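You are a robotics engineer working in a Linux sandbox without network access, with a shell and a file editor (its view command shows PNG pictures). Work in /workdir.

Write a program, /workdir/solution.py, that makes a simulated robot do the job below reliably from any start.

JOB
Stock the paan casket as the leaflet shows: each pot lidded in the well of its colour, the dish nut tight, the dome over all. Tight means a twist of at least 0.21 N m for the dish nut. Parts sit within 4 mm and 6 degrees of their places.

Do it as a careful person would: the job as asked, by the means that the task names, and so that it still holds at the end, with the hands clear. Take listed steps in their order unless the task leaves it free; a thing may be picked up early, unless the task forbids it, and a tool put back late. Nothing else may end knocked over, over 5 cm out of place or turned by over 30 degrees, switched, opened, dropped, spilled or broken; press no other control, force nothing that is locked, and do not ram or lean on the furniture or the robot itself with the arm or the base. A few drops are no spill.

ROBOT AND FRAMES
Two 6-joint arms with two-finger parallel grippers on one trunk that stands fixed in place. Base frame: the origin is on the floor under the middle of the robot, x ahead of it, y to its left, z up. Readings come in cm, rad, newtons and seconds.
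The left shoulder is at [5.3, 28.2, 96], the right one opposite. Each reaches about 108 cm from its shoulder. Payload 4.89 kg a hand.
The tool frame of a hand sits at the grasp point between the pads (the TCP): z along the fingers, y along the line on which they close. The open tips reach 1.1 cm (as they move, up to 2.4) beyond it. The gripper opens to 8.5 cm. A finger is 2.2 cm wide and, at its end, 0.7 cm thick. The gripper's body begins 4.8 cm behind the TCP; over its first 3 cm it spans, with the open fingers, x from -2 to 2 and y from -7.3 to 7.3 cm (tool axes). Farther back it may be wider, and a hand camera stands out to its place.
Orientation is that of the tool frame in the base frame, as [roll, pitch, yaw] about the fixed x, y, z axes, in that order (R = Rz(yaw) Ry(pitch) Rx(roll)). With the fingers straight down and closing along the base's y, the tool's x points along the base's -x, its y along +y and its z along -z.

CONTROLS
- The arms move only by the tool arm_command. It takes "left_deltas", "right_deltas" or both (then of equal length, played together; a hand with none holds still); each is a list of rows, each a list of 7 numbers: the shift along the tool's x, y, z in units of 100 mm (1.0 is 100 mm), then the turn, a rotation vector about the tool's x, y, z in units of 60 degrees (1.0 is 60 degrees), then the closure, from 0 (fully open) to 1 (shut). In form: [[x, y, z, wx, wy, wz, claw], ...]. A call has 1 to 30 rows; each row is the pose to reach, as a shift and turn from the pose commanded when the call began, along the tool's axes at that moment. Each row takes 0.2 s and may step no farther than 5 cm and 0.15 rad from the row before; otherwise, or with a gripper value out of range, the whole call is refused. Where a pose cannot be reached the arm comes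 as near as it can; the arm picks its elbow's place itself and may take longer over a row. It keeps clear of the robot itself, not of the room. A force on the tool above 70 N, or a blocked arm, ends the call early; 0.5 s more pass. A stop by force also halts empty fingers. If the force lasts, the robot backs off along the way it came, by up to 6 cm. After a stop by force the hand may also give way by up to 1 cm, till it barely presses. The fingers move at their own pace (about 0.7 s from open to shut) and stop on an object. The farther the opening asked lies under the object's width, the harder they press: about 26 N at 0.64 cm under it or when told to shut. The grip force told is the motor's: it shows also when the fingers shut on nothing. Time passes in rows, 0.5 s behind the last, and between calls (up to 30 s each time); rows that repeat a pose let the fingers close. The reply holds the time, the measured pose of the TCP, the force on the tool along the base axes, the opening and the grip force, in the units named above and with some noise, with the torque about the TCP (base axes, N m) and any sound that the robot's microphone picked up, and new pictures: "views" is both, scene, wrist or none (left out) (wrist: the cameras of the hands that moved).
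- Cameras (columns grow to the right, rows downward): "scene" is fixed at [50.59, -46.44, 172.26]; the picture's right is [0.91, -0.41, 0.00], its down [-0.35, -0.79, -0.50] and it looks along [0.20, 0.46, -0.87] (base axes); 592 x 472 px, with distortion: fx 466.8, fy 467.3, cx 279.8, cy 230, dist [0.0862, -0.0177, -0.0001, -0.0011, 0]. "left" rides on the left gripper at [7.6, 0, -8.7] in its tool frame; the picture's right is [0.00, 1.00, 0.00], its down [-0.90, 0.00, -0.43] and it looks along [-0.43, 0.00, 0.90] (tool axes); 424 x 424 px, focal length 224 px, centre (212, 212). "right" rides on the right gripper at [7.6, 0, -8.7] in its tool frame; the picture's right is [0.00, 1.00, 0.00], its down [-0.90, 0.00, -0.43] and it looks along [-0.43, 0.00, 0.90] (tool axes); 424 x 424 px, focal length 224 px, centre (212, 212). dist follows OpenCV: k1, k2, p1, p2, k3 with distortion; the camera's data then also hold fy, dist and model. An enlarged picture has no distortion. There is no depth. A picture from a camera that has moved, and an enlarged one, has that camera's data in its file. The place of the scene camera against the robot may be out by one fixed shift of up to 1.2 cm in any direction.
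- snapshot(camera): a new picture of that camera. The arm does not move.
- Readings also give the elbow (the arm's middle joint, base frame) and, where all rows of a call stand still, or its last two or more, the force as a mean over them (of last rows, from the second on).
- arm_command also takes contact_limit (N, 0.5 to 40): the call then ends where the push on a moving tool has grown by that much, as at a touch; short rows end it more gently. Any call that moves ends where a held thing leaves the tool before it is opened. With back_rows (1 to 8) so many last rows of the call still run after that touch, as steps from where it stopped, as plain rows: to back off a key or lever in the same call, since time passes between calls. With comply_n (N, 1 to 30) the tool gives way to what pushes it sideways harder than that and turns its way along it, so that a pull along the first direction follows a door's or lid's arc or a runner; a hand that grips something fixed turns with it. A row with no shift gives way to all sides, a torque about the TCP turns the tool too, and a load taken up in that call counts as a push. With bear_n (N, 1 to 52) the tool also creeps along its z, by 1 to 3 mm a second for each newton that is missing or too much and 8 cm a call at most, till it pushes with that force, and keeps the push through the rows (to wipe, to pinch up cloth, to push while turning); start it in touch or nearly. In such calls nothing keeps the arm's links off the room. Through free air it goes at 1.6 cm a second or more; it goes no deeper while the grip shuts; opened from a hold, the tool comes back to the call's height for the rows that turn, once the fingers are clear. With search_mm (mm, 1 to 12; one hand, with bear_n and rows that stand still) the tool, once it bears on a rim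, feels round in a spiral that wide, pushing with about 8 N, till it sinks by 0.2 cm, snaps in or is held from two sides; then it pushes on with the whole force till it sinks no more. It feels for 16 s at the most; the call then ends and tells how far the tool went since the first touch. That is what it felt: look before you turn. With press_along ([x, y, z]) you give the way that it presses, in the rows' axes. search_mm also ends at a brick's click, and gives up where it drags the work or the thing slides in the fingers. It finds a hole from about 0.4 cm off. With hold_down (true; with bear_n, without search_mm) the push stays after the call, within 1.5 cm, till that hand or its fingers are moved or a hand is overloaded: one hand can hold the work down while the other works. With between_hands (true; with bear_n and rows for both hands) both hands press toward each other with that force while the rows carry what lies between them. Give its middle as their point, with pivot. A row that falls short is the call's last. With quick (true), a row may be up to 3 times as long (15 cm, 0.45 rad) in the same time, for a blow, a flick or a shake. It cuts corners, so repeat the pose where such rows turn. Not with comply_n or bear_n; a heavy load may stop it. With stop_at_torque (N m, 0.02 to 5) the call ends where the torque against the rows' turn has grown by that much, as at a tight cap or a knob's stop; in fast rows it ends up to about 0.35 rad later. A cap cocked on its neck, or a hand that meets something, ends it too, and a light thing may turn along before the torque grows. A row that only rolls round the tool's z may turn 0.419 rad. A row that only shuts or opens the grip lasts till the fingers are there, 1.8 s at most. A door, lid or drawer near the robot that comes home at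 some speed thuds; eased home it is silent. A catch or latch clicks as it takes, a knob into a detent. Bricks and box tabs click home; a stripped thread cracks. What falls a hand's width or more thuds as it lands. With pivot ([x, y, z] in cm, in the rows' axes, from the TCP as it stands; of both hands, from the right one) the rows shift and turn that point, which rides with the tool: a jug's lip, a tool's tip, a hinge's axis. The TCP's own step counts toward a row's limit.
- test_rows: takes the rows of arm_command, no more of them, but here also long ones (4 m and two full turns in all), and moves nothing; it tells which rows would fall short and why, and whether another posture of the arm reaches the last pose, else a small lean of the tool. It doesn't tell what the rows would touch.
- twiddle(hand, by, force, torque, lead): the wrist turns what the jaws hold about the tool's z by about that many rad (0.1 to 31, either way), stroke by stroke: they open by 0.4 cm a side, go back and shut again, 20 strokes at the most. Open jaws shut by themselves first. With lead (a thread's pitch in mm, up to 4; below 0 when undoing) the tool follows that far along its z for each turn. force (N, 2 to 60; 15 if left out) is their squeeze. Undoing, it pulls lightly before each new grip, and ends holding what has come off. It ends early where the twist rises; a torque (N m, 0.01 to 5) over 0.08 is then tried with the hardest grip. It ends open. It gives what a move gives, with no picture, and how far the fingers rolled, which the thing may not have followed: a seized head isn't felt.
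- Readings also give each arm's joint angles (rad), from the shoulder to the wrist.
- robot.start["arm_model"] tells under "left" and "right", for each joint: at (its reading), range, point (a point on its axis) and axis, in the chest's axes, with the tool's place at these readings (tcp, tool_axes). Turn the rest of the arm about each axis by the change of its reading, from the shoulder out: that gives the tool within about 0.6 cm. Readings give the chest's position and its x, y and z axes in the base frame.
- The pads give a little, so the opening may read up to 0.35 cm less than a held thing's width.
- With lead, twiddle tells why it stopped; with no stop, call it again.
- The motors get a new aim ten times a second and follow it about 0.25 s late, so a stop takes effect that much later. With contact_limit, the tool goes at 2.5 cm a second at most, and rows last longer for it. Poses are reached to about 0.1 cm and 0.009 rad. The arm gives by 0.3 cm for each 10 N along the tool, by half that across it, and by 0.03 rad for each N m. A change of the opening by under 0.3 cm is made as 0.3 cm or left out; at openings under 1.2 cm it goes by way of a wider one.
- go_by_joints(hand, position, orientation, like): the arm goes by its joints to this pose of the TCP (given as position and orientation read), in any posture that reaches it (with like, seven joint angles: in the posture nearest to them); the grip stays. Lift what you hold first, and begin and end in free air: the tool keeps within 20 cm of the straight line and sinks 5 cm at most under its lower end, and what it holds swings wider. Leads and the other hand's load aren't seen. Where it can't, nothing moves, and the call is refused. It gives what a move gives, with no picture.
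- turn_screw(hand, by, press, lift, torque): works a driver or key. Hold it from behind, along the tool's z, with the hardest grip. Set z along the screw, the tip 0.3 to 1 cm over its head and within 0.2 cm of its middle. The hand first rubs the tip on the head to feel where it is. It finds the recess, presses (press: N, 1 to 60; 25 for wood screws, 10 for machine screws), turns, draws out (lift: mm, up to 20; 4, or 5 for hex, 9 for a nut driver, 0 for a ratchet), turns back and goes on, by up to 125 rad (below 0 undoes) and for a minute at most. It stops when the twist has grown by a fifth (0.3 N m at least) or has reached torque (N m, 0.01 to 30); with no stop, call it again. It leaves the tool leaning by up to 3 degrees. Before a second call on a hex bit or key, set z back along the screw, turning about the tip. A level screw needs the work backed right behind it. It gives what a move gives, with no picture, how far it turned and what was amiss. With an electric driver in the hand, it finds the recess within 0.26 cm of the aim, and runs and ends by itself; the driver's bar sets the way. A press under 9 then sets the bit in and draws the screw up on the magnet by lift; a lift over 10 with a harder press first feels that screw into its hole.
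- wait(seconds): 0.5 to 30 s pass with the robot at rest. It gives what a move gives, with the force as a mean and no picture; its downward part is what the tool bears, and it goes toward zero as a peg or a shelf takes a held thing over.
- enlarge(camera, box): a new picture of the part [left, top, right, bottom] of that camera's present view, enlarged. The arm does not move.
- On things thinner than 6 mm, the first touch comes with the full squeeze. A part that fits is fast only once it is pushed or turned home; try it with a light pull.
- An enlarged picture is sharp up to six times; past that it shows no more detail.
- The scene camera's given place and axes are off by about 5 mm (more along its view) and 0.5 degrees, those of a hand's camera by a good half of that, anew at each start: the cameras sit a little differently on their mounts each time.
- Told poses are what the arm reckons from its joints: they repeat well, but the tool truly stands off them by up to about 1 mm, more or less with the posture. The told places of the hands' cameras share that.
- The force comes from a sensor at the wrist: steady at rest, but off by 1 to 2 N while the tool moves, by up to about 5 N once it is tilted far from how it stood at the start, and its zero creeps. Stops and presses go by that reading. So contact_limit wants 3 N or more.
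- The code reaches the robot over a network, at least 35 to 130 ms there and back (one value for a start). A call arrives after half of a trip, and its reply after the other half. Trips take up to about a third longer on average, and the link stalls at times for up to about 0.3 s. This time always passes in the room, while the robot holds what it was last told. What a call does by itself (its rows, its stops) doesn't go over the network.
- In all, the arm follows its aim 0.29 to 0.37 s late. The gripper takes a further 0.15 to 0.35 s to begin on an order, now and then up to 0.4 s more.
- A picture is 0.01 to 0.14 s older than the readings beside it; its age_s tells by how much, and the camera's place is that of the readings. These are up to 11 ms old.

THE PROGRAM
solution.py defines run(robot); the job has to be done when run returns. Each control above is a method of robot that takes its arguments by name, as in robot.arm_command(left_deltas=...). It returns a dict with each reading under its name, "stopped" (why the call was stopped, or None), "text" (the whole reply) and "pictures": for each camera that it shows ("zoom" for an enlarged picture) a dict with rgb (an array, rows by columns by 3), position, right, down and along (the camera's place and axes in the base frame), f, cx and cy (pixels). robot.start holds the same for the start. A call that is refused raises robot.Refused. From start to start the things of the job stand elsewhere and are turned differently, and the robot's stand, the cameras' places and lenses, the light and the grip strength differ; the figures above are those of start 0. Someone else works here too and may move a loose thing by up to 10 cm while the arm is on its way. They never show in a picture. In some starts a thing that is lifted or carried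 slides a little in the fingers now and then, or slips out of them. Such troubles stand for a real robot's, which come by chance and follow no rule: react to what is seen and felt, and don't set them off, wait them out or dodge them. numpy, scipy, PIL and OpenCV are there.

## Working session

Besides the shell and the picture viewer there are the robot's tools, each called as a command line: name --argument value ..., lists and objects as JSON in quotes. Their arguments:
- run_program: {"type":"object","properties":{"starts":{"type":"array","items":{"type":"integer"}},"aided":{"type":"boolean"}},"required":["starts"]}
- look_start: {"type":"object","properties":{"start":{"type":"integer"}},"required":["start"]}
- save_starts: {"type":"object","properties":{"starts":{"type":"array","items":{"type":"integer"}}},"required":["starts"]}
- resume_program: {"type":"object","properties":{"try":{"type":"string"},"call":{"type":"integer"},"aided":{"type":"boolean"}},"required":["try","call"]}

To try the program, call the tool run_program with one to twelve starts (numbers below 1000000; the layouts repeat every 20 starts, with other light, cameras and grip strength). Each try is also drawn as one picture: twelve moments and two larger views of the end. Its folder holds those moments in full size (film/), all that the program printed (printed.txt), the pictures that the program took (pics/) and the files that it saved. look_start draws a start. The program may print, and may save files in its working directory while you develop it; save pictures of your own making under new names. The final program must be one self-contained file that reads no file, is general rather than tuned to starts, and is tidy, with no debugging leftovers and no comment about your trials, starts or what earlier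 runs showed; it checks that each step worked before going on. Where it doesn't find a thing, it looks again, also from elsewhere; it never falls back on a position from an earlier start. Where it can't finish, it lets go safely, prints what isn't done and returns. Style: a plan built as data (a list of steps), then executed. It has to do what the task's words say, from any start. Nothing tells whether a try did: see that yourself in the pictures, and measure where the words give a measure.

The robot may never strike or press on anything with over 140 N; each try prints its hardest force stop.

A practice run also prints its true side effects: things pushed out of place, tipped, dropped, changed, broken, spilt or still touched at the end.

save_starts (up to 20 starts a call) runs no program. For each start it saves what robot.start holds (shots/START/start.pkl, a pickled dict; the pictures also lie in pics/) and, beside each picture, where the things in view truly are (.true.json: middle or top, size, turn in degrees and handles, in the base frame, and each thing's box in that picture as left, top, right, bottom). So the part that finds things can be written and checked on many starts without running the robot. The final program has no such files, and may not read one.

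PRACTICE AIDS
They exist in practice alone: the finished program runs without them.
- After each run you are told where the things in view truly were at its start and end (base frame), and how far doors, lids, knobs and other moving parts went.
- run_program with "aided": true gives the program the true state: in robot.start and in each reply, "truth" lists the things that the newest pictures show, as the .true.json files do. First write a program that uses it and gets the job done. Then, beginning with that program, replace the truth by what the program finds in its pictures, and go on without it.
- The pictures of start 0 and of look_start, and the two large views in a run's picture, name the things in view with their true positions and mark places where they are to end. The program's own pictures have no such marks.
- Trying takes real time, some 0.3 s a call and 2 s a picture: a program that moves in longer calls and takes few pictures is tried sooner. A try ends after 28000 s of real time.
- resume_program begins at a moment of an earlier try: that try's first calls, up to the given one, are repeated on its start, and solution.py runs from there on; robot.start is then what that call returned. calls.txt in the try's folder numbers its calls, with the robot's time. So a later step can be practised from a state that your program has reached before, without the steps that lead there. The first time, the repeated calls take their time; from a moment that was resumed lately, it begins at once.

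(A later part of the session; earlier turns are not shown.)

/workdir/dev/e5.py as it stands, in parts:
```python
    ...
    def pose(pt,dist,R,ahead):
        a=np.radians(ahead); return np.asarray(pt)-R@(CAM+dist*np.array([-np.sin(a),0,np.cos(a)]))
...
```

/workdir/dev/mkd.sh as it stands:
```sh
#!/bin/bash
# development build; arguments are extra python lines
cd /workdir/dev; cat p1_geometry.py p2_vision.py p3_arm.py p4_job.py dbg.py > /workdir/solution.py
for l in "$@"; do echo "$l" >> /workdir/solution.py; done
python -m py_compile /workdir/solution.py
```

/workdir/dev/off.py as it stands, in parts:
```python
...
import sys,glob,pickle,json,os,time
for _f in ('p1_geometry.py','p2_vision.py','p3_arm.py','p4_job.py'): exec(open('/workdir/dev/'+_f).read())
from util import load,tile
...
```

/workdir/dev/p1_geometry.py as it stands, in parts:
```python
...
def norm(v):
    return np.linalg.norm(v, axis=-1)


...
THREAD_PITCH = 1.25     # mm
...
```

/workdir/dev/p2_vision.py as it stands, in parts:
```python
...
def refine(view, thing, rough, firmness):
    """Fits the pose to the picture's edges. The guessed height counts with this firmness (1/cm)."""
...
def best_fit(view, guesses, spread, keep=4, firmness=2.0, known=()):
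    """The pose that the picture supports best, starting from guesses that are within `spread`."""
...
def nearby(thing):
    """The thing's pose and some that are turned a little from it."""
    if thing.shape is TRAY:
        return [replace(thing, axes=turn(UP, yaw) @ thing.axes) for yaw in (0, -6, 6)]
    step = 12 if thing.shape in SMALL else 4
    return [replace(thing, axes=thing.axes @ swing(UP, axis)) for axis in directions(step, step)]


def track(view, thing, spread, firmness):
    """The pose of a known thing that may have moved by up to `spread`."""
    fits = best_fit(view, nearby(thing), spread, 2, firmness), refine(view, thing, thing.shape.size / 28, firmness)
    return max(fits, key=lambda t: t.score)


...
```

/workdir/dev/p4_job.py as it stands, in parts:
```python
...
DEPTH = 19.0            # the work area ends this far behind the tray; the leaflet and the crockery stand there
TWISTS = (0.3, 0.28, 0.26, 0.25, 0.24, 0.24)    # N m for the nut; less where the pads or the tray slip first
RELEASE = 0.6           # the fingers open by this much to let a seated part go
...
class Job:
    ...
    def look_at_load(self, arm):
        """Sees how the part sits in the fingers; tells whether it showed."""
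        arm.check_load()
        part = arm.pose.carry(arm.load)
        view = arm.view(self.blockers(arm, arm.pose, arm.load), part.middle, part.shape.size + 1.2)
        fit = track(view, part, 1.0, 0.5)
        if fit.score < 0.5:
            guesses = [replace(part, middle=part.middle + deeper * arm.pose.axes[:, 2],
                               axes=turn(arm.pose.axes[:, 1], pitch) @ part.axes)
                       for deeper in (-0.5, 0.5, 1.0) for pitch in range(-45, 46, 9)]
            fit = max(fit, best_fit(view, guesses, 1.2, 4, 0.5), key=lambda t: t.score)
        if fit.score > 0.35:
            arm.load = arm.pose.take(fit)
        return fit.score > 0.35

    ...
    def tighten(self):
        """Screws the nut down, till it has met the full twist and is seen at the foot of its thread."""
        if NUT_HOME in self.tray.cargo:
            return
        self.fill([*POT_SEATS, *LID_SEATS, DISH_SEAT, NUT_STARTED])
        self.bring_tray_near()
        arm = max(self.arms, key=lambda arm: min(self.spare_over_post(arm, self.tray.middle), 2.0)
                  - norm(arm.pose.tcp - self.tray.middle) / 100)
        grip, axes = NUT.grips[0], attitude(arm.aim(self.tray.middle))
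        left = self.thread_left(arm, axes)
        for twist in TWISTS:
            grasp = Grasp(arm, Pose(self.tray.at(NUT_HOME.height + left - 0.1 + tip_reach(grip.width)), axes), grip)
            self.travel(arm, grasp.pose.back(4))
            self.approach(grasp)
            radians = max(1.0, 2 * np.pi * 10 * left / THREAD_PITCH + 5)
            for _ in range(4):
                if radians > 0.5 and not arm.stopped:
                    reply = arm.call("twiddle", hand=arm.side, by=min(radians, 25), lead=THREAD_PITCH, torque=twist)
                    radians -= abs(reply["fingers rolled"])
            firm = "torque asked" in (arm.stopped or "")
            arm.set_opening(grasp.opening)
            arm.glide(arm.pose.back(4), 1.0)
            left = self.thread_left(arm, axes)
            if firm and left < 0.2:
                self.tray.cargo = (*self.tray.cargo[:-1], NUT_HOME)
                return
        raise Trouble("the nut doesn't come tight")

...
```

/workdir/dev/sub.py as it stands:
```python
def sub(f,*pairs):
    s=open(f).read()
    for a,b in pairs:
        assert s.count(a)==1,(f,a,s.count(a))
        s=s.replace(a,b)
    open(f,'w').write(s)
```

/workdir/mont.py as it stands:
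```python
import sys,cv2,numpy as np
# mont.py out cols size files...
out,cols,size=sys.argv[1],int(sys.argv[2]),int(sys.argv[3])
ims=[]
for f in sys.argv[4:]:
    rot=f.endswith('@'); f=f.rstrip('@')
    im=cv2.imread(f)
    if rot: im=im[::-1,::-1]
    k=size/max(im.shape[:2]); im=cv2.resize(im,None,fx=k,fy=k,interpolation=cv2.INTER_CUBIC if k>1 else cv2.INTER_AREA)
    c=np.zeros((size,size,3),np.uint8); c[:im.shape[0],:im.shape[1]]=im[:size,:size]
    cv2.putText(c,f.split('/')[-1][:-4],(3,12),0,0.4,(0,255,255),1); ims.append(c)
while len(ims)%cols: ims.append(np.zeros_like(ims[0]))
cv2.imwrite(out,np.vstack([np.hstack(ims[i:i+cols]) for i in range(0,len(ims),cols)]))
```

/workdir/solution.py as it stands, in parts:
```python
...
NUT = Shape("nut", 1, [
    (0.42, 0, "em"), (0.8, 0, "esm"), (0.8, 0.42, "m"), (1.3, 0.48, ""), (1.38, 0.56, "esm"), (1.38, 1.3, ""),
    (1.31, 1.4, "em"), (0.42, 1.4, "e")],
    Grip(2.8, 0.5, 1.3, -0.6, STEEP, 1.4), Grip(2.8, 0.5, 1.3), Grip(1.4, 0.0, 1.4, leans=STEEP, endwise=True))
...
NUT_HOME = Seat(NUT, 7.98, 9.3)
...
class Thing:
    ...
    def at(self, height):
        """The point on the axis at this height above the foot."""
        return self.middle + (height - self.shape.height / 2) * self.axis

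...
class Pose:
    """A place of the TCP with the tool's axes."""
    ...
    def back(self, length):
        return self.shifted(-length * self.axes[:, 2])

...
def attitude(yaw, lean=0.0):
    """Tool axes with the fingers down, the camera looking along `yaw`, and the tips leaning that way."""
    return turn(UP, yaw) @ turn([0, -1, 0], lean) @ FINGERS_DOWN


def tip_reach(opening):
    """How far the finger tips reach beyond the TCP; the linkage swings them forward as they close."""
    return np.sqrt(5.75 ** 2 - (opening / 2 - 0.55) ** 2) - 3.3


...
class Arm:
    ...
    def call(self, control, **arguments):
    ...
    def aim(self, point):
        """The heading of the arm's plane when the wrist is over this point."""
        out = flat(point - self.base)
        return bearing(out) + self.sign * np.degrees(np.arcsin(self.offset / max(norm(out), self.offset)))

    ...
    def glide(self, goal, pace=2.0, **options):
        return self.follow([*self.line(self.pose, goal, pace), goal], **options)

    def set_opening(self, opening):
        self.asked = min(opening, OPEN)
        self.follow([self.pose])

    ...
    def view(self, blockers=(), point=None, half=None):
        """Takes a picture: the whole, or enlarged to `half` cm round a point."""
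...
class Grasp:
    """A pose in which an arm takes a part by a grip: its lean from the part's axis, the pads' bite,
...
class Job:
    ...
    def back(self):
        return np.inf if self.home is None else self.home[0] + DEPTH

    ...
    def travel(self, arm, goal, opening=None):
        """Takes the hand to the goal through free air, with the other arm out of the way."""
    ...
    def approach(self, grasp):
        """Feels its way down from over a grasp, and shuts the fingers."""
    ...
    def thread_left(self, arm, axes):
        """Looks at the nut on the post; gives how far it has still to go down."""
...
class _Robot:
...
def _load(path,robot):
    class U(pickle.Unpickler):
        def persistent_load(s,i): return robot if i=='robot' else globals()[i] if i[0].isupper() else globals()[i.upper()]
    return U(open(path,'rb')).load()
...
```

```bash
cd /workdir/dev; cat lg; for r in 1015 1011 1009; do echo == $r; grep -B14 -A6 "TROUBLE" ../runs/020_start$r/log.txt | cut -c1-230 | head -48; done
```

```text
#!/bin/bash
# lg run [pattern-start] [lines]: compact log after each drop / trouble
cd /workdir/runs/$1; grep -v "opening\|  \. arm\|look \|load <\|grasp \|line_up\|= lower\|cpu [0-9.]*$\|> confirm\|> place" log.txt | awk -v n=${3:-14} "/${2:-DROP ON|TROUBLE}/{c=n} c-->0" | sed 's/ c\[[^]]*\]//g; s/  */ /g' | cut -c1-${4:-170}
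== 1015
 630.3 #300  > confirm left <lid [ 79.49 -13.08  80.46] t0 s0.65> seat:lid4
 633.4 #302   look left <lid [ 79.49 -13.07  80.44] t0 s0.74> moved [-0.    0.   -0.02] 
 633.4 #303   look left <tray [76.8  -8.96 80.62] t0 s0.64> moved [-0.01  0.    0.05] 
 633.4 #303  STEP put the leaf dish onto the post
 633.4 #303  grasp right <dish [ 81.42 -42.82  77.49] t9 s0.73> [1.51 {right ([ 81.41 -42.82  79.74] yaw-1 lean1) w2.2 lean10 bite1.0}] cpu 0.3
 633.4 #303  > pick <dish [ 81.42 -42.82  77.49] t9 s0.73> {right ([ 81.41 -42.82  79.74] yaw-1 lean1) w2.2 lean10 bite1.0} seat:dish
 648.9 #309   look right <dish [ 81.42 -42.81  77.43] t9 s0.79> moved [ 0.    0.02 -0.05] 
 648.9 #309   grasp right <dish [ 81.42 -42.81  77.43] t9 s0.79> [1.54 {right ([ 81.41 -42.81  79.69] yaw0 lean1) w2.2 lean10 bite1.0}] cpu 0.3
 654.9 #311     . arm_command [[contact_limit 6]] [81.32, -42.81, 81.54] F [0.5, -0.2, 0.5] T [0.01, 0.09, 0.03] o 3.56  
 658.0 #312     . arm_command [[contact_limit 3.50]] [81.44, -42.81, 79.74] F [0.2, 0.5, 0.6] T [-0.06, 0.02, 0.03] o 3.56  
 659.5 #313     opening 0.00 -> 2.2
 662.7 #315   load <dish [ 81.39 -42.74  88.5 ] t8 s0.67> in hand [0.05 0.04 2.29] [-0.17  0.01 -0.99] o 2.2 
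 662.7 #315  > place right seat:dish
 665.5 #316      . arm_command [] [78.44, -22.35, 90.73] F [1.0, -0.4, 0.4] T [0.06, 0.14, 0.04] o 0.0 stopped in row 10 (right hand): the held thing left the tool; the commanded pose is now the measured one ['heard: thud']
 665.5 #316    TROUBLE the right arm fell short of its goal (stopped in row 10 (right hand): the held thing left the tool; the commanded pose is now the measured one)
 665.5 #316  > recover
 666.4 #317     opening 0.00 -> 0.0
 669.4 #318   > find_tray
 681.2 #322    look right <tray [76.62 -8.95 80.62] t0 s0.59> moved [ 0.02 -0.01 -0.04] 
 681.2 #322  > changes
 685.0 #324   changed [[ 80.68 -42.63  77.57] [ 78.88 -26.83  77.57] [ 81.88 -34.43  77.57] [ 74.28 -37.63  77.57] [ 82.08 -50.63  77.57]] truth []
--
 734.0 #353  > confirm right <dish [76.55 -8.92 83.09] t0 s0.66> seat:dish
 736.1 #355   look right <dish [76.54 -8.95 83.1 ] t0 s0.72> moved [-0.01 -0.04  0.01] 
 736.1 #356   look right <tray [76.6  -8.97 80.57] t0 s0.72> moved [-0.01 -0.02  0.04] 
 736.1 #356  STEP screw the nut on tight
 736.1 #356  grasp right <nut [ 61.77 -48.73  77.38] t1 s0.76> [0.67 {right ([ 61.77 -48.73  79.26] yaw-21 lean0) w2.8 lean0 bite1.1}] cpu 0.2
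 736.1 #356  > pick <nut [ 61.77 -48.73  77.38] t1 s0.76> {right ([ 61.77 -48.73  79.26] yaw-21 lean0) w2.8 lean0 bite1.1} seat:nut
 744.7 #360   look right <nut [ 61.69 -48.77  77.32] t0 s0.77> moved [-0.09 -0.04 -0.06] 
 744.7 #360   grasp right <nut [ 61.69 -48.77  77.32] t0 s0.77> [0.68 {right ([ 61.69 -48.77  79.21] yaw-21 lean0) w2.8 lean0 bite1.1}] cpu 0.2
 750.7 #362     . arm_command [[contact_limit 6]] [61.72, -48.8, 81.0] F [0.2, -0.1, 0.6] T [0.02, 0.04, 0.02] o 4.25  
 753.5 #363     . arm_command [[contact_limit 3.50]] [61.69, -48.75, 79.2] F [0.4, -0.1, 0.7] T [0.02, 0.05, 0.03] o 4.25  
 754.8 #364     opening 0.00 -> 2.8
 758.1 #366   load <nut [ 61.76 -48.72  87.68] t1 s0.74> in hand [-0.04  0.04  1.86] [ 0.   -0.01 -1.  ] o 2.8 
 758.1 #366  > place right seat:nut
 761.7 #367      . arm_command [] [73.24, -18.34, 89.62] F [0.1, -0.4, 0.0] T [0.05, 0.02, 0.02] o 0.0 stopped in row 15 (right hand): the held thing left the tool; the commanded pose is now the measured one ['heard: thud']
 761.7 #367    TROUBLE the right arm fell short of its goal (stopped in row 15 (right hand): the held thing left the tool; the commanded pose is now the measured one)
 761.7 #367  > recover
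 762.6 #368     SOUND ['heard: thud, thud']
 762.6 #368     opening 0.00 -> 0.0
 762.6 #368   > find_tray
 775.1 #372    look right <tray [76.63 -8.93 80.55] t0 s0.59> moved [ 0.04  0.02 -0.07] 
 775.1 #372  > changes
--
1218.5 #456    = None 
1218.5 #456  > inspect <nut [ 72.18 -12.17  78.9 ] t0 s0.00>
1239.9 #458   identify <nut [ 63.6  -10.54  84.52] t55 s0.16>  cpu 17
1239.9 #458    = None 
== 1011
 241.5 #80    = <pot [ 56.02 -35.97  78.32] t21 s0.75 c[0. 0.]> 
 241.5 #80  STEP put each pot into the well of its colour
 241.5 #80  grasp right <pot [ 56.02 -35.97  78.32] t21 s0.75 c[0. 0.]> [1.00 {right ([ 55.31 -35.98  80.14] yaw0 lean21) w4.0 lean0 bite2.0}] cpu 0.4
 241.5 #80  grasp right <pot [ 55.66 -28.69  78.22] t18 s0.74 c[-0.52 -0.51]> [0.97 {right ([ 55.07 -28.7   80.09] yaw1 lean18) w4.0 lean0 bite2.0}] cpu 0.4
 241.5 #80  grasp right <pot [ 63.91 -24.25  78.22] t19 s0.80 c[0.92 0.03]> [1.38 {right ([ 63.91 -23.62  80.08] yaw90 lean19) w4.0 lean0 bite2.0}] cpu 0.6
 241.5 #80  grasp right <pot [ 71.05 -26.55  78.58] t0 s0.77 c[-0.38  0.57]> [0.53 {right ([ 71.05 -26.55  80.53] yaw2 lean0) w4.0 lean0 bite2.0}] cpu 0.4
 241.5 #80  grasp right <pot [ 70.59 -56.16  78.38] t25 s0.78 c[0.69 0.67]> [1.50 {right ([ 70.61 -56.98  80.16] yaw-89 lean25) w4.0 lean0 bite2.0}] cpu 0.6
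 241.5 #80  > pick <pot [ 71.05 -26.55  78.58] t0 s0.77 c[-0.38  0.57]> {right ([ 71.05 -26.55  80.53] yaw2 lean0) w4.0 lean0 bite2.0} seat:pot3
 253.4 #84   look right <pot [ 71.   -26.54  78.58] t0 s0.76 c[-0.38  0.57]> moved [-0.05  0.01  0.  ] 
 253.4 #84   grasp right <pot [ 71.   -26.54  78.58] t0 s0.76 c[-0.38  0.57]> [0.53 {right ([ 71.   -26.54  80.54] yaw2 lean0) w4.0 lean0 bite2.0}] cpu 0.4
 259.8 #86     . arm_command [[contact_limit 6]] [71.05, -26.5, 82.32] F [-0.6, -0.3, 0.2] T [0.05, -0.1, 0.02] o 5.39  
 262.8 #87     . arm_command [[contact_limit 3.50]] [71.05, -26.49, 80.49] F [0.2, -0.5, 0.7] T [0.06, 0.02, 0.03] o 5.39  
 264.9 #88     opening 0.00 -> 4.0
 268.1 #89     . arm_command [] [71.05, -26.59, 90.61] F [-0.3, -0.5, -0.6] T [0.06, -0.06, -0.02] o 2.9 stopped in row 13 (right hand): the held thing left the tool; the commanded pose is now the measured one ['heard: thud']
 268.1 #89   TROUBLE the lift was stopped (stopped in row 13 (right hand): the held thing left the tool; the commanded pose is now the measured one)
 268.1 #89  > recover
 269.0 #90     opening 0.00 -> 0.0
 269.0 #90   > find_tray
 278.1 #94    look right <tray [75.11 -9.96 80.82] t0 s0.68> moved [ 0.09  0.02 -0.02] 
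 278.1 #94  > changes
 281.1 #96   changed [[ 68.29 -28.48  78.48] [ 71.09 -27.88  78.48] [ 72.29 -25.28  78.48] [ 70.09 -30.68  78.48] [ 69.29 -25.68  78.48]] truth []
--
 657.0 #281     opening 2.00 -> 2.0
 660.1 #282  > confirm left <lid [77.38 -5.58 80.43] t2 s0.50> seat:lid1
 663.2 #284   look left <lid [77.38 -5.55 80.42] t0 s0.61> moved [-0.    0.03 -0.01] 
 663.2 #285   look left <tray [75.3  -9.91 80.59] t0 s0.52> moved [0.03 0.03 0.02] 
 663.2 #285  grasp left <lid [77.61  8.03 77.97] t0 s0.63> [1.69 {left ([77.27  8.13 80.6 ] yaw-16 lean10) w1.3 lean10 bite0.8}] cpu 0.2
 663.2 #285  grasp left <lid [65.4   5.54 77.97] t0 s0.65> [1.04 {left ([65.4   5.54 80.44] yaw-20 lean0) w1.3 lean0 bite1.0}] cpu 0.2
 663.2 #285  grasp left <lid [56.89  4.61 77.71] t27 s0.65> [1.84 {left ([56.87  3.5  79.92] yaw-91 lean27) w1.3 lean0 bite1.0}] cpu 0.2
 663.2 #285  > pick <lid [65.4   5.54 77.97] t0 s0.65> {left ([65.4   5.54 80.44] yaw-20 lean0) w1.3 lean0 bite1.0} seat:lid3
 672.2 #289   look left <lid [65.52  5.64 77.97] t1 s0.76> moved [0.12 0.11 0.01] 
 672.2 #289   grasp left <lid [65.52  5.64 77.97] t1 s0.76> [1.04 {left ([65.52  5.64 80.44] yaw-20 lean0) w1.3 lean0 bite1.0}] cpu 0.2
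 678.3 #291     . arm_command [[contact_limit 6]] [65.58, 5.61, 82.3] F [0.2, 0.6, 0.1] T [-0.09, 0.06, 0.04] o 2.73  
 681.4 #292     . arm_command [[contact_limit 3.50]] [65.53, 5.61, 80.47] F [0.4, 0.9, 0.1] T [-0.12, 0.11, 0.04] o 2.73  
 682.9 #293     opening 0.00 -> 1.4
 685.9 #294     . arm_command [] [65.46, 5.61, 90.75] F [0.7, 0.4, 0.2] T [-0.05, 0.13, 0.0] o 0.0 stopped in row 13 (left hand): the held thing left the tool; the commanded pose is now the measured one ['heard: thud']
 685.9 #294   TROUBLE the lift was stopped (stopped in row 13 (left hand): the held thing left the tool; the commanded pose is now the measured one)
 685.9 #294  > recover
 686.7 #295     opening 0.00 -> 0.0
 686.7 #295   > find_tray
 709.2 #300    look right <tray [75.1  -9.93 80.8 ] t0 s0.59> moved [ 0.1   0.06 -0.07] 
 709.2 #300  > changes
 718.9 #303   changed [[ 86.09 -21.53  78.03] [86.09  4.87 78.03] [67.69 33.27 78.03] [ 50.89 -28.53  78.03] [ 50.89 -31.53  78.03]] truth []
== 1009
 592.1 #263     . arm_command [[contact_limit 3.50]] [80.92, 19.51, 80.57] F [0.6, -0.7, 0.5] T [0.11, 0.1, 0.01] o 2.76  
 593.4 #264     opening 0.00 -> 1.4
 596.7 #266   load <lid [80.93 19.54 88.31] t2 s0.62> in hand [-0.04  0.03  2.53] [ 0.01 -0.04 -1.  ] o 1.4 
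 596.7 #266  > place left seat:lid2
 600.0 #268    load <lid [77.86  1.75 88.51] t3 s0.60> in hand [-0.02  0.05  2.49] [ 0.    0.02 -1.  ] o 1.4 
 600.0 #269    look left <tray [82.67  1.71 80.81] t0 s0.60> moved [ 0.01 -0.04  0.02] 
 603.1 #271    load <lid [77.79  1.73 88.43] t0 s0.60> in hand [-0.02  0.05  2.5 ] [ 0.    0.01 -1.  ] o 1.4 
 603.1 #271     = line_up ([77.74  1.6  83.23] yaw-15 lean1)
 607.3 #272      . arm_command [[contact_limit 6]] [77.72, 1.59, 84.43] F [0.6, -1.1, 0.6] T [0.17, 0.09, 0.01] o 1.36  
 610.7 #273      . arm_command [[contact_limit 4]] [77.72, 1.54, 83.09] F [0.8, -0.2, 0.7] T [0.05, 0.1, 0.03] o 1.36 stopped in row 14 (left hand): the force on the tool changed by as much as was asked; the commanded pose now l 
 610.7 #273     = lower -0.12
 610.7 #274   load <lid [76.88  1.95 79.65] t7 s0.49> in hand [0.9  0.1  3.45] [-0.12  0.01 -0.99] o 1.4 
 610.7 #275   look left <tray [82.68  1.71 80.71] t0 s0.60> moved [ 0.01  0.   -0.1 ] 
 617.5 #278    load <lid [77.76  1.69 88.37] t0 s0.49> in hand [0.9  0.1  3.45] [-0.12  0.01 -0.99] o 1.4 
 617.5 #278    TROUBLE the lid doesn't show in the fingers
 617.5 #278  > recover
 619.0 #279     opening 0.00 -> 1.4
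 619.0 #279   > put_down left
 626.6 #281      . arm_command [[contact_limit 6]] [71.29, 7.52, 83.26] F [0.8, -0.8, 0.7] T [0.14, 0.13, 0.01] o 1.36  
 632.0 #282      . arm_command [[contact_limit 4]] [71.21, 7.57, 80.22] F [0.9, -1.2, 0.6] T [0.2, 0.14, 0.01] o 1.36  
 633.3 #283      opening 2.80 -> 2.8
```

```bash
cd /workdir/dev; ./py ../mont.py /tmp/m.png 4 424 ../runs/020_start1009/v027[1-8]_load.jpg; ls ../runs/020_start1009/v027[1-8]_load.jpg; for s in lid pot nut dish dome; do echo load $s; grep -h "load <$s" ../runs/020*/log.txt | sed 's/.* t\([0-9]*\) s\(0\.[0-9]*\).*/\2/' | sort | uniq -c | awk '{printf "%s:%s ",$2,$1}'; echo; done; for s in tray dome; do echo look $s; grep -h "look \(left\|right\) <$s" ../runs/020*/log.txt | sed 's/.* t\([0-9]*\) s\(0\.[0-9]*\).*/\2/' | sort | uniq -c | awk '{printf "%s:%s ",$2,$1}'; echo; done; grep -h "= mount" ../runs/020*/log.txt | sed 's/.*table/table/' | cut -c1-11 | tr '\n' ' '
```

```text
../runs/020_start1009/v0271_load.jpg
../runs/020_start1009/v0274_load.jpg
../runs/020_start1009/v0278_load.jpg
load lid
0.46:1 0.48:1 0.49:4 0.50:1 0.51:1 0.52:4 0.53:2 0.54:6 0.55:2 0.56:5 0.57:7 0.58:14 0.59:13 0.60:15 0.61:13 0.62:17 0.63:21 0.64:13 0.65:24 0.66:15 0.67:15 0.68:16 0.69:7 0.70:9 0.71:2 0.72:2 0.73:1 
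load pot
0.64:3 0.65:7 0.66:6 0.67:10 0.68:14 0.69:9 0.70:17 0.71:25 0.72:14 0.73:17 0.74:19 0.75:15 0.76:16 0.77:13 0.78:16 0.79:6 0.80:3 0.81:4 0.82:5 0.83:1 
load nut
0.55:1 0.56:1 0.62:2 0.65:1 0.66:2 0.67:2 0.68:2 0.71:2 0.72:4 0.73:4 0.74:3 0.75:5 0.76:3 0.77:4 0.78:4 0.80:1 
load dish
0.65:2 0.66:2 0.67:4 0.68:1 0.69:5 0.70:6 0.71:2 0.72:6 0.73:11 0.74:4 0.75:2 
load dome
0.45:1 0.49:2 0.50:2 0.51:1 0.52:2 0.53:1 0.54:2 0.55:5 0.56:2 0.57:4 0.58:7 0.59:3 0.60:2 0.61:3 0.62:1 0.63:2 0.65:1 
look tray
0.39:1 0.47:1 0.50:1 0.52:4 0.53:2 0.54:3 0.55:5 0.56:5 0.57:2 0.58:11 0.59:11 0.60:9 0.61:19 0.62:15 0.63:28 0.64:19 0.65:24 0.66:30 0.67:43 0.68:29 0.69:35 0.70:24 0.71:30 0.72:30 0.73:27 0.74:37 0.75:30 0.76:26 0.77:28 0.78:16 0.79:18 0.80:8 0.81:12 0.82:4 0.83:3 0.84:1 
look dome
0.58:2 0.59:1 0.60:1 0.61:3 0.62:3 0.63:2 0.65:2 0.66:5 0.68:1 
```

View /tmp/m.png

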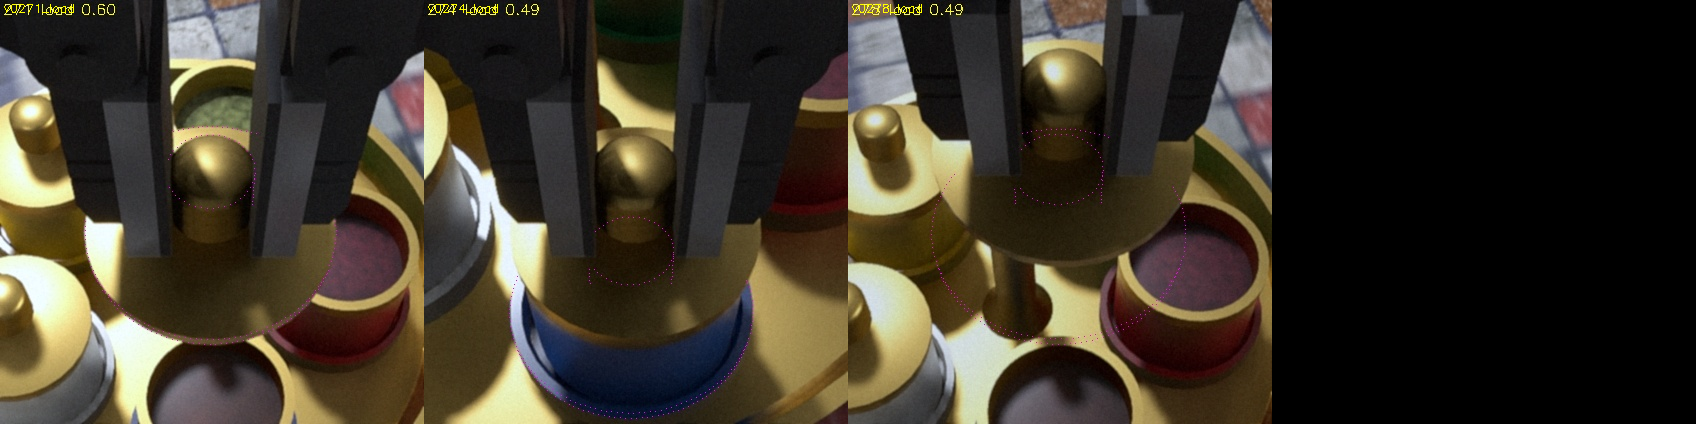

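```bash
cd /workdir/dev; cat > /tmp/e.py <<'E'
from sub import sub
sub('p4_job.py',
('''        fit = track(view, part, 1.0, 0.5)
        if fit.score < 0.5:
''','''        fits = [refine(view, part, part.shape.size / 28, 0.5), best_fit(view, nearby(part), 1.0, 2, 0.5)]
        if max(fit.score for fit in fits) < 0.5:
'''),
('''            fit = max(fit, best_fit(view, guesses, 1.2, 4, 0.5), key=lambda t: t.score)
        if fit.score > 0.35:
''','''            fits.append(best_fit(view, guesses, 1.2, 4, 0.5))
        fit = max(fits, key=lambda t: t.score - 0.15 * norm(t.middle - part.middle))
        if fit.score > 0.35:
'''))
E
PYTHONPATH=. ./py /tmp/e.py; for r in 1010 1014 1019; do echo == $r; grep -B5 -A12 "TROUBLE" ../runs/020_start$r/log.txt | cut -c1-150 | head -18; done; grep -h "twiddle" ../runs/020*/log.txt | cut -c1-330 | sed 's/\. twiddle//; s/F \[[^]]*\]//; s/\[hand [a-z]*\]//' | head -24
```

```text
== 1010
 166.0 #63  > pick <pot [ 60.52 -43.21  78.66] t0 s0.82 c[-0.71 -0.62]> {right ([ 60.52 -43.21  80.62] yaw-15 lean0) w4.0 lean0 bite2.0} seat:pot2
 177.1 #67   look right <pot [ 60.52 -43.24  78.64] t0 s0.79 c[-0.71 -0.62]> moved [-0.   -0.03 -0.02] 
 177.1 #67   grasp right <pot [ 60.52 -43.24  78.64] t0 s0.79 c[-0.71 -0.62]> [0.57 {right ([ 60.52 -43.24  80.6 ] yaw-16 lean0) w4.0 lean0 bite2.0}] 
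 183.5 #69     . arm_command [[contact_limit 6]] [60.57, -43.25, 82.36] F [-0.2, 0.4, 0.6] T [-0.04, 0.0, 0.02] o 5.44  
 185.0 #70     . arm_command [[contact_limit 3.50]] [60.55, -43.27, 82.2] F [0.2, 0.2, 1.1] T [0.0, 0.03, 0.01] o 5.44 stopped in row 4 (right hand): 
 185.0 #70   TROUBLE the fingers met something on their way
 185.0 #70  > recover
 188.3 #71   > find_tray
 198.1 #75    look right <tray [77.62  0.73 80.87] t0 s0.75> moved [ 0.01 -0.02  0.23] 
 198.1 #75  > changes
 201.8 #77   changed [[ 61.81 -39.02  78.51] [ 60.61 -41.62  78.51] [ 58.81 -43.82  78.51] [ 63.01 -36.42  78.51] [ 63.61 -41.22  78.51]] truth []
 201.8 #82    cand <pot [ 62.34 -39.36  78.64] t0 s0.78> 
 201.8 #82    cand <pot [ 58.92 -44.06  78.23] t91 s0.24> 
 201.8 #82    cpu 8.8
 201.8 #82  > inspect <pot [ 62.34 -39.36  78.64] t0 s0.78>
 214.7 #84   identify <pot [ 62.27 -39.39  78.66] t0 s0.83>  cpu 1
 214.7 #84    = <pot [ 62.27 -39.39  78.66] t0 s0.83 c[-0.69 -0.63]> 
 214.7 #84  grasp right <pot [ 62.27 -19.92  78.65] t0 s0.84 c[0.69 0.68]> [0.66 {right ([ 62.27 -19.92  80.61] yaw9 lean0) w4.0 lean0 bite2.0}] cpu 0
== 1014
 500.0 #218   grasp left <lid [71.92 22.93 77.88] t0 s0.76> [0.99 {left ([71.92 22.93 80.35] yaw-5 lean0) w1.3 lean0 bite1.0}] cpu 0.2
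 506.1 #220     . arm_command [[contact_limit 6]] [71.9, 22.95, 82.11] F [0.1, 0.2, 0.1] T [-0.04, 0.0, 0.0] o 2.8  
 509.2 #221     . arm_command [[contact_limit 3.50]] [71.91, 22.95, 80.33] F [-0.1, -0.1, 0.0] T [0.01, -0.02, 0.01] o 2.8  
 510.5 #222     opening 0.00 -> 0.0
 512.0 #223     opening 2.74 -> 2.7
 512.0 #223   TROUBLE the fingers didn't close on a part 1.34 cm wide
 512.0 #223  > recover
 515.6 #224   > find_tray
 537.0 #229    look right <tray [73.46 -5.82 80.73] t0 s0.66> moved [0.01 0.02 0.17] 
 537.0 #229  > changes
 546.5 #232   changed [[78.14 28.87 77.99] [71.54 22.87 77.99] [77.34 26.07 77.99] [75.34 29.67 77.99] [78.94 31.67 77.99]] truth []
 546.5 #237    cand <lid [78.52 29.18 77.88] t0 s0.70> 
 546.5 #237    cpu 8.4
 546.5 #237  > inspect <lid [78.52 29.18 77.88] t0 s0.70>
 558.9 #239   identify <lid [78.64 29.2  77.9 ] t0 s0.79>  cpu 1
 558.9 #239    = <lid [78.64 29.2  77.9 ] t0 s0.79> 
 558.9 #239  grasp left <lid [80.2  23.11 77.94] t0 s0.77> [1.01 {left ([80.2  23.11 80.41] yaw-4 lean0) w1.3 lean0 bite1.0}] cpu 0.2
 558.9 #239  grasp left <lid [79.32 13.81 77.94] t0 s0.73> [1.05 {left ([79.32 13.81 80.4 ] yaw-11 lean0) w1.3 lean0 bite1.0}] cpu 0.2
== 1019
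 666.8 #310   grasp right <dish [ 73.84 -40.45  77.41] t8 s0.83> [1.55 {right ([ 73.81 -40.45  79.67] yaw-0 lean2) w2.2 lean10 bite1.0}] cpu 0.2
 672.9 #312     . arm_command [[contact_limit 6]] [73.71, -40.44, 81.52] F [0.4, 0.1, -0.2] T [-0.02, 0.07, 0.01] o 3.55  
 676.0 #313     . arm_command [[contact_limit 3.50]] [73.81, -40.47, 79.7] F [0.4, -0.1, -0.2] T [0.0, 0.08, 0.02] o 3.55  
 677.5 #314     opening 0.00 -> 0.0
 679.0 #315     opening 3.56 -> 3.6
 679.0 #315   TROUBLE the fingers didn't close on a part 2.16 cm wide
 679.0 #315  > recover
 683.4 #316   > find_tray
 695.7 #320    look right <tray [65.88 -4.9  80.63] t0 s0.65> moved [ 0.06  0.02 -0.09] 
 695.7 #320  > changes
 699.6 #322   changed [[ 75.92 -41.17  77.61] [ 83.12 -44.97  77.61] [ 68.52 -37.77  77.61] [ 82.92 -36.77  77.61] [ 69.32 -45.97  77.61]] truth []
 699.6 #327    cand <dish [ 81.96 -43.78  76.79] t0 s0.81> 
 699.6 #327    cand <dish [ 64.43 -47.03  81.05] t59 s0.40> 
 699.6 #327    cpu 5.2
 699.6 #327  > inspect <dish [ 81.96 -43.78  76.79] t0 s0.81>
 708.7 #329   identify <dish [ 81.97 -43.74  76.75] t0 s0.85>  cpu 0
 708.7 #329    = <dish [ 81.97 -43.74  76.75] t0 s0.85> 
 708.7 #329  grasp right <dish [ 81.97 -43.74  76.75] t0 s0.85> [2.45 {right ([ 81.66 -43.76  79.05] yaw4 lean20) w2.2 lean20 bite0.9}] cpu 0.6
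1024.3 #432     [ [by 25] [lead 1.25] [torque 0.30]] [82.41, 1.92, 86.72]  T [0.15, -0.11, -0.01] o 3.88  ['fingers rolled: 18.326', 'strokes: 7']
1087.4 #433     [ [by 18.63] [lead 1.25] [torque 0.30]] [82.39, 1.85, 86.47]  T [0.17, -0.13, -0.02] o 3.88  ['fingers rolled: 15.708', 'strokes: 6']
1112.6 #434     [ [by 2.92] [lead 1.25] [torque 0.30]] [82.44, 1.91, 86.47]  T [0.16, -0.07, 0.0] o 3.88  ['fingers rolled: 2.932', 'strokes: 3']
1148.6 #445     [ [by 1.00] [lead 1.25] [torque 0.28]] [82.39, 1.87, 86.24]  T [0.2, -0.1, -0.01] o 3.88 the twist at the wrist rose to the torque asked for ['fingers rolled: 0.646', 'strokes: 2']
 890.8 #386     [ [by 25] [lead 1.25] [torque 0.30]] [77.71, 0.67, 86.72]  T [-0.02, -0.03, -0.02] o 4.16  ['fingers rolled: 18.326', 'strokes: 7']
 956.7 #387     [ [by 19.08] [lead 1.25] [torque 0.30]] [77.74, 0.74, 86.45]  T [-0.06, -0.09, -0.02] o 4.16  ['fingers rolled: 15.708', 'strokes: 6']
 985.2 #388     [ [by 3.37] [lead 1.25] [torque 0.30]] [77.73, 0.72, 86.41]  T [-0.04, -0.05, -0.03] o 4.16  ['fingers rolled: 3.368', 'strokes: 3']
1016.7 #398     [ [by 1.00] [lead 1.25] [torque 0.28]] [77.65, 0.71, 86.32]  T [-0.02, -0.02, -0.04] o 3.87 the twist at the wrist rose to the torque asked for ['fingers rolled: 0.785', 'strokes: 2']
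1086.8 #446     [ [by 25] [lead 1.25] [torque 0.30]] [74.76, -10.03, 86.71]  T [0.05, 0.07, 0.02] o 3.85  ['fingers rolled: 18.326', 'strokes: 7']
1149.8 #447     [ [by 17.80] [lead 1.25] [torque 0.30]] [74.72, -10.07, 86.4]  T [0.0, 0.06, 0.01] o 3.88  ['fingers rolled: 15.708', 'strokes: 6']
1165.9 #448     [ [by 2.09] [lead 1.25] [torque 0.30]] [74.8, -9.98, 86.38]  T [0.03, -0.01, 0.0] o 3.92  ['fingers rolled: 2.094', 'strokes: 2']
1194.1 #459     [ [by 1.00] [lead 1.25] [torque 0.28]] [74.72, -10.0, 86.27]  T [0.12, -0.04, 0.01] o 3.88  ['fingers rolled: 0.995', 'strokes: 1']
1226.5 #469     [ [by 1.00] [lead 1.25] [torque 0.26]] [74.8, -10.03, 86.3]  T [0.03, 0.08, 0.02] o 4.09 the twist at the wrist rose to the torque asked for ['fingers rolled: 0.663', 'strokes: 2']
 906.2 #375     [ [by 25] [lead 1.25] [torque 0.30]] [78.78, -1.2, 86.64]  T [-0.04, -0.2, 0.0] o 3.88  ['fingers rolled: 18.326', 'strokes: 7']
 970.8 #376     [ [by 21.35] [lead 1.25] [torque 0.30]] [78.83, -1.19, 86.4]  T [-0.01, -0.24, 0.02] o 3.88  ['fingers rolled: 15.708', 'strokes: 6']
1005.9 #377     [ [by 5.65] [lead 1.25] [torque 0.30]] [78.84, -1.19, 86.37]  T [-0.03, -0.16, 0.01] o 3.88 the twist at the wrist rose to the torque asked for ['fingers rolled: 3.526', 'strokes: 4']
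 940.0 #399     [ [by 25] [lead 1.25] [torque 0.30]] [75.43, 5.12, 86.74]  T [-0.12, 0.0, 0.0] o 3.89  ['fingers rolled: 18.326', 'strokes: 7']
1004.9 #400     [ [by 20.84] [lead 1.25] [torque 0.30]] [75.43, 5.1, 86.43]  T [-0.13, -0.05, -0.01] o 3.89  ['fingers rolled: 15.708', 'strokes: 6']
1041.4 #401     [ [by 5.13] [lead 1.25] [torque 0.30]] [75.43, 5.09, 86.35]  T [-0.13, -0.01, 0.01] o 3.89 the twist at the wrist rose to the torque asked for ['fingers rolled: 4.102', 'strokes: 4']
 926.3 #396     [ [by 25] [lead 1.25] [torque 0.30]] [73.58, -5.77, 86.57]  T [-0.07, 0.06, 0.03] o 3.88  ['fingers rolled: 18.326', 'strokes: 7']
 993.0 #397     [ [by 21.87] [lead 1.25] [torque 0.30]] [73.57, -5.73, 86.33]  T [-0.08, 0.02, 0.05] o 3.88  ['fingers rolled: 15.708', 'strokes: 6']
1038.0 #398     [ [by 6.16] [lead 1.25] [torque 0.30]] [73.55, -5.75, 86.27]  T [-0.07, 0.04, 0.03] o 3.88 the twist at the wrist rose to the torque asked for ['fingers rolled: 4.102', 'strokes: 5']
 855.5 #373     [ [by 25] [lead 1.25] [torque 0.30]] [70.74, 2.46, 86.84]  T [-0.07, -0.03, -0.01] o 3.88  ['fingers rolled: 18.326', 'strokes: 7']
 917.2 #374     [ [by 21.91] [lead 1.25] [torque 0.30]] [70.78, 2.46, 86.58]  T [-0.03, -0.03, -0.03] o 3.88  ['fingers rolled: 15.708', 'strokes: 6']
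```

```bash
cd /workdir/dev; ls ../runs/020_start1018/state*s8* ../runs/020_start1014/state*s8* ../runs/020_start1010/state*s8*; cat > exp1.py <<'E'
def run(robot):
    robot=_Robot(robot); job,first=_load(RESUME,robot); _S['rng']=np.random.default_rng(0); _S['number']=first
    arm=min(job.arms,key=lambda a:norm(a.pose.tcp-job.tray.middle))
    grip,axes=NUT.grips[0],attitude(arm.aim(job.tray.middle))
    left=job.thread_left(arm,axes)
    grasp = Grasp(arm, Pose(job.tray.at(NUT_HOME.height + left - 0.1 + tip_reach(grip.width)), axes), grip)
    job.travel(arm, grasp.pose.back(4)); job.approach(grasp)
    def rows(rs,**k):
        r=arm.call('arm_command',**{arm.side+'_deltas':rs},**k); return r
    out=[]
    for i in range(16):
        r=rows([[0,0,0,0,0,0.03*(i>0)/1.047,1]]+[[0,0,0,0,0,0.06*(i>0)/1.047,1]]*4)
        out.append('%.2f/%.0f/%.0f'%(r[arm.side+'_wrist_torque'][2],r[arm.side+'_wrist_force'][2],np.degrees(r[arm.side+'_orientation'][2])))
    print(' '.join(out), r[arm.side+'_gripper_force'])
    arm.set_opening(4.2); arm.glide(arm.pose.back(6),1.0); arm.view()
E
f=$(ls /workdir/runs/020_start1018/state*s8*); ./mkd.sh "RESUME='$f'"; cat exp1.py >> ../solution.py
```

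```text
../runs/020_start1010/state_403_s8.pkl
../runs/020_start1014/state_403_s8.pkl
../runs/020_start1018/state_398_s8.pkl
```

resume_program --try "020_start1018" --call 398

```text
start 1018: the program ran to its end; ended at 1080 s after 26 calls; force stops 0; side effects: none; picture: runs/021_start1018/film.png
truly, at the start (base frame, cm): paan casket tray middle [87.1, 3.0, 80.6], turned 176.0 degrees; white pot middle [72.7, -18.4, 78.5], turned 121.0 degrees; pot lid middle [68.9, 29.4, 78.0], turned -96.0 degrees; blue pot middle [67.7, -38.1, 78.5], turned 179.0 degrees; pot lid middle [67.0, 21.7, 78.0], turned -167.0 degrees; red pot middle [65.6, -15.9, 78.2], turned -97.0 degrees; pot lid middle [80.1, 30.1, 78.0], turned 70.0 degrees; green pot middle [84.4, -16.1, 78.5], turned -16.0 degrees; pot lid middle [80.1, 21.7, 78.0], turned -96.0 degrees; yellow pot middle [87.2, -41.5, 78.3], turned 164.0 degrees; pot lid middle [86.8, 24.8, 78.0], turned 128.0 degrees; leaf dish middle [83.7, -29.3, 77.6], turned -177.0 degrees; casket dome middle [77.9, 44.3, 83.8], turned -27.0 degrees; dish nut middle [79.6, -44.2, 77.5], turned -173.0 degrees; dome board middle [76.9, 34.1, 76.4], turned -96.0 degrees; pot board middle [76.5, -29.2, 76.4], turned -95.0 degrees
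truly, at the end (base frame, cm): paan casket tray middle [81.7, 3.0, 80.6], turned 158.0 degrees; pot lid middle [80.5, 7.8, 80.5], turned -127.0 degrees; pot lid middle [76.8, 3.3, 80.5], turned 166.0 degrees; pot lid middle [80.0, -1.5, 80.5], turned 48.0 degrees; green pot middle [80.5, 7.8, 78.2], turned -86.0 degrees; pot lid middle [85.9, 5.6, 80.5], turned -104.0 degrees; yellow pot middle [76.8, 3.3, 78.2], turned 167.0 degrees; pot lid middle [85.5, 0.0, 80.5], turned 92.0 degrees; leaf dish middle [81.7, 2.9, 83.2], turned -156.0 degrees; casket dome middle [77.9, 44.3, 83.8], turned -27.0 degrees; dish nut middle [81.7, 3.0, 84.7], turned -169.0 degrees; leaflet middle [113.6, -1.4, 89.3], turned -89.0 degrees; dome board middle [76.9, 34.1, 76.4], turned -96.0 degrees; pot board middle [76.5, -29.2, 76.4], turned -95.0 degrees; fresh betel leaf middle [102.1, 40.4, 76.5], its own corners [[99.7, 34.8, 76.4], [105.5, 35.4, 76.5], [102.5, 47.0, 76.4], [102.1, 46.9, 76.4]], 100% lying open; steel cup of fennel seeds middle [108.0, -30.0, 78.0], turned -90.0 degrees
0.02/-1/-158 0.12/-1/-162 0.08/-0/-165 0.03/-0/-168 -0.01/-1/-172 -0.07/-1/-175 0.18/-0/-178 0.28/-1/178 0.33/-0/175 0.38/-0/171 0.39/-1/168 0.35/-0/164 0.34/-0/161 0.27/-1/158 0.26/-1/154 0.21/-1/151 27.0
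```

```bash
cd /workdir/dev; cat > /tmp/e.py <<'E'
from sub import sub
sub('p4_job.py',
('TWISTS = (0.3, 0.28, 0.26, 0.25, 0.24, 0.24)    # N m','TWISTS = (0.3, 0.3, 0.28, 0.26, 0.25, 0.25)     # N m'),
('radians = max(1.0, 2 * np.pi * 10 * left / THREAD_PITCH + 5)','radians = max(2.0, 2 * np.pi * 10 * left / THREAD_PITCH + 8)'))
E
PYTHONPATH=. ./py /tmp/e.py; ./mkd.sh
```

```text
(no output)
```

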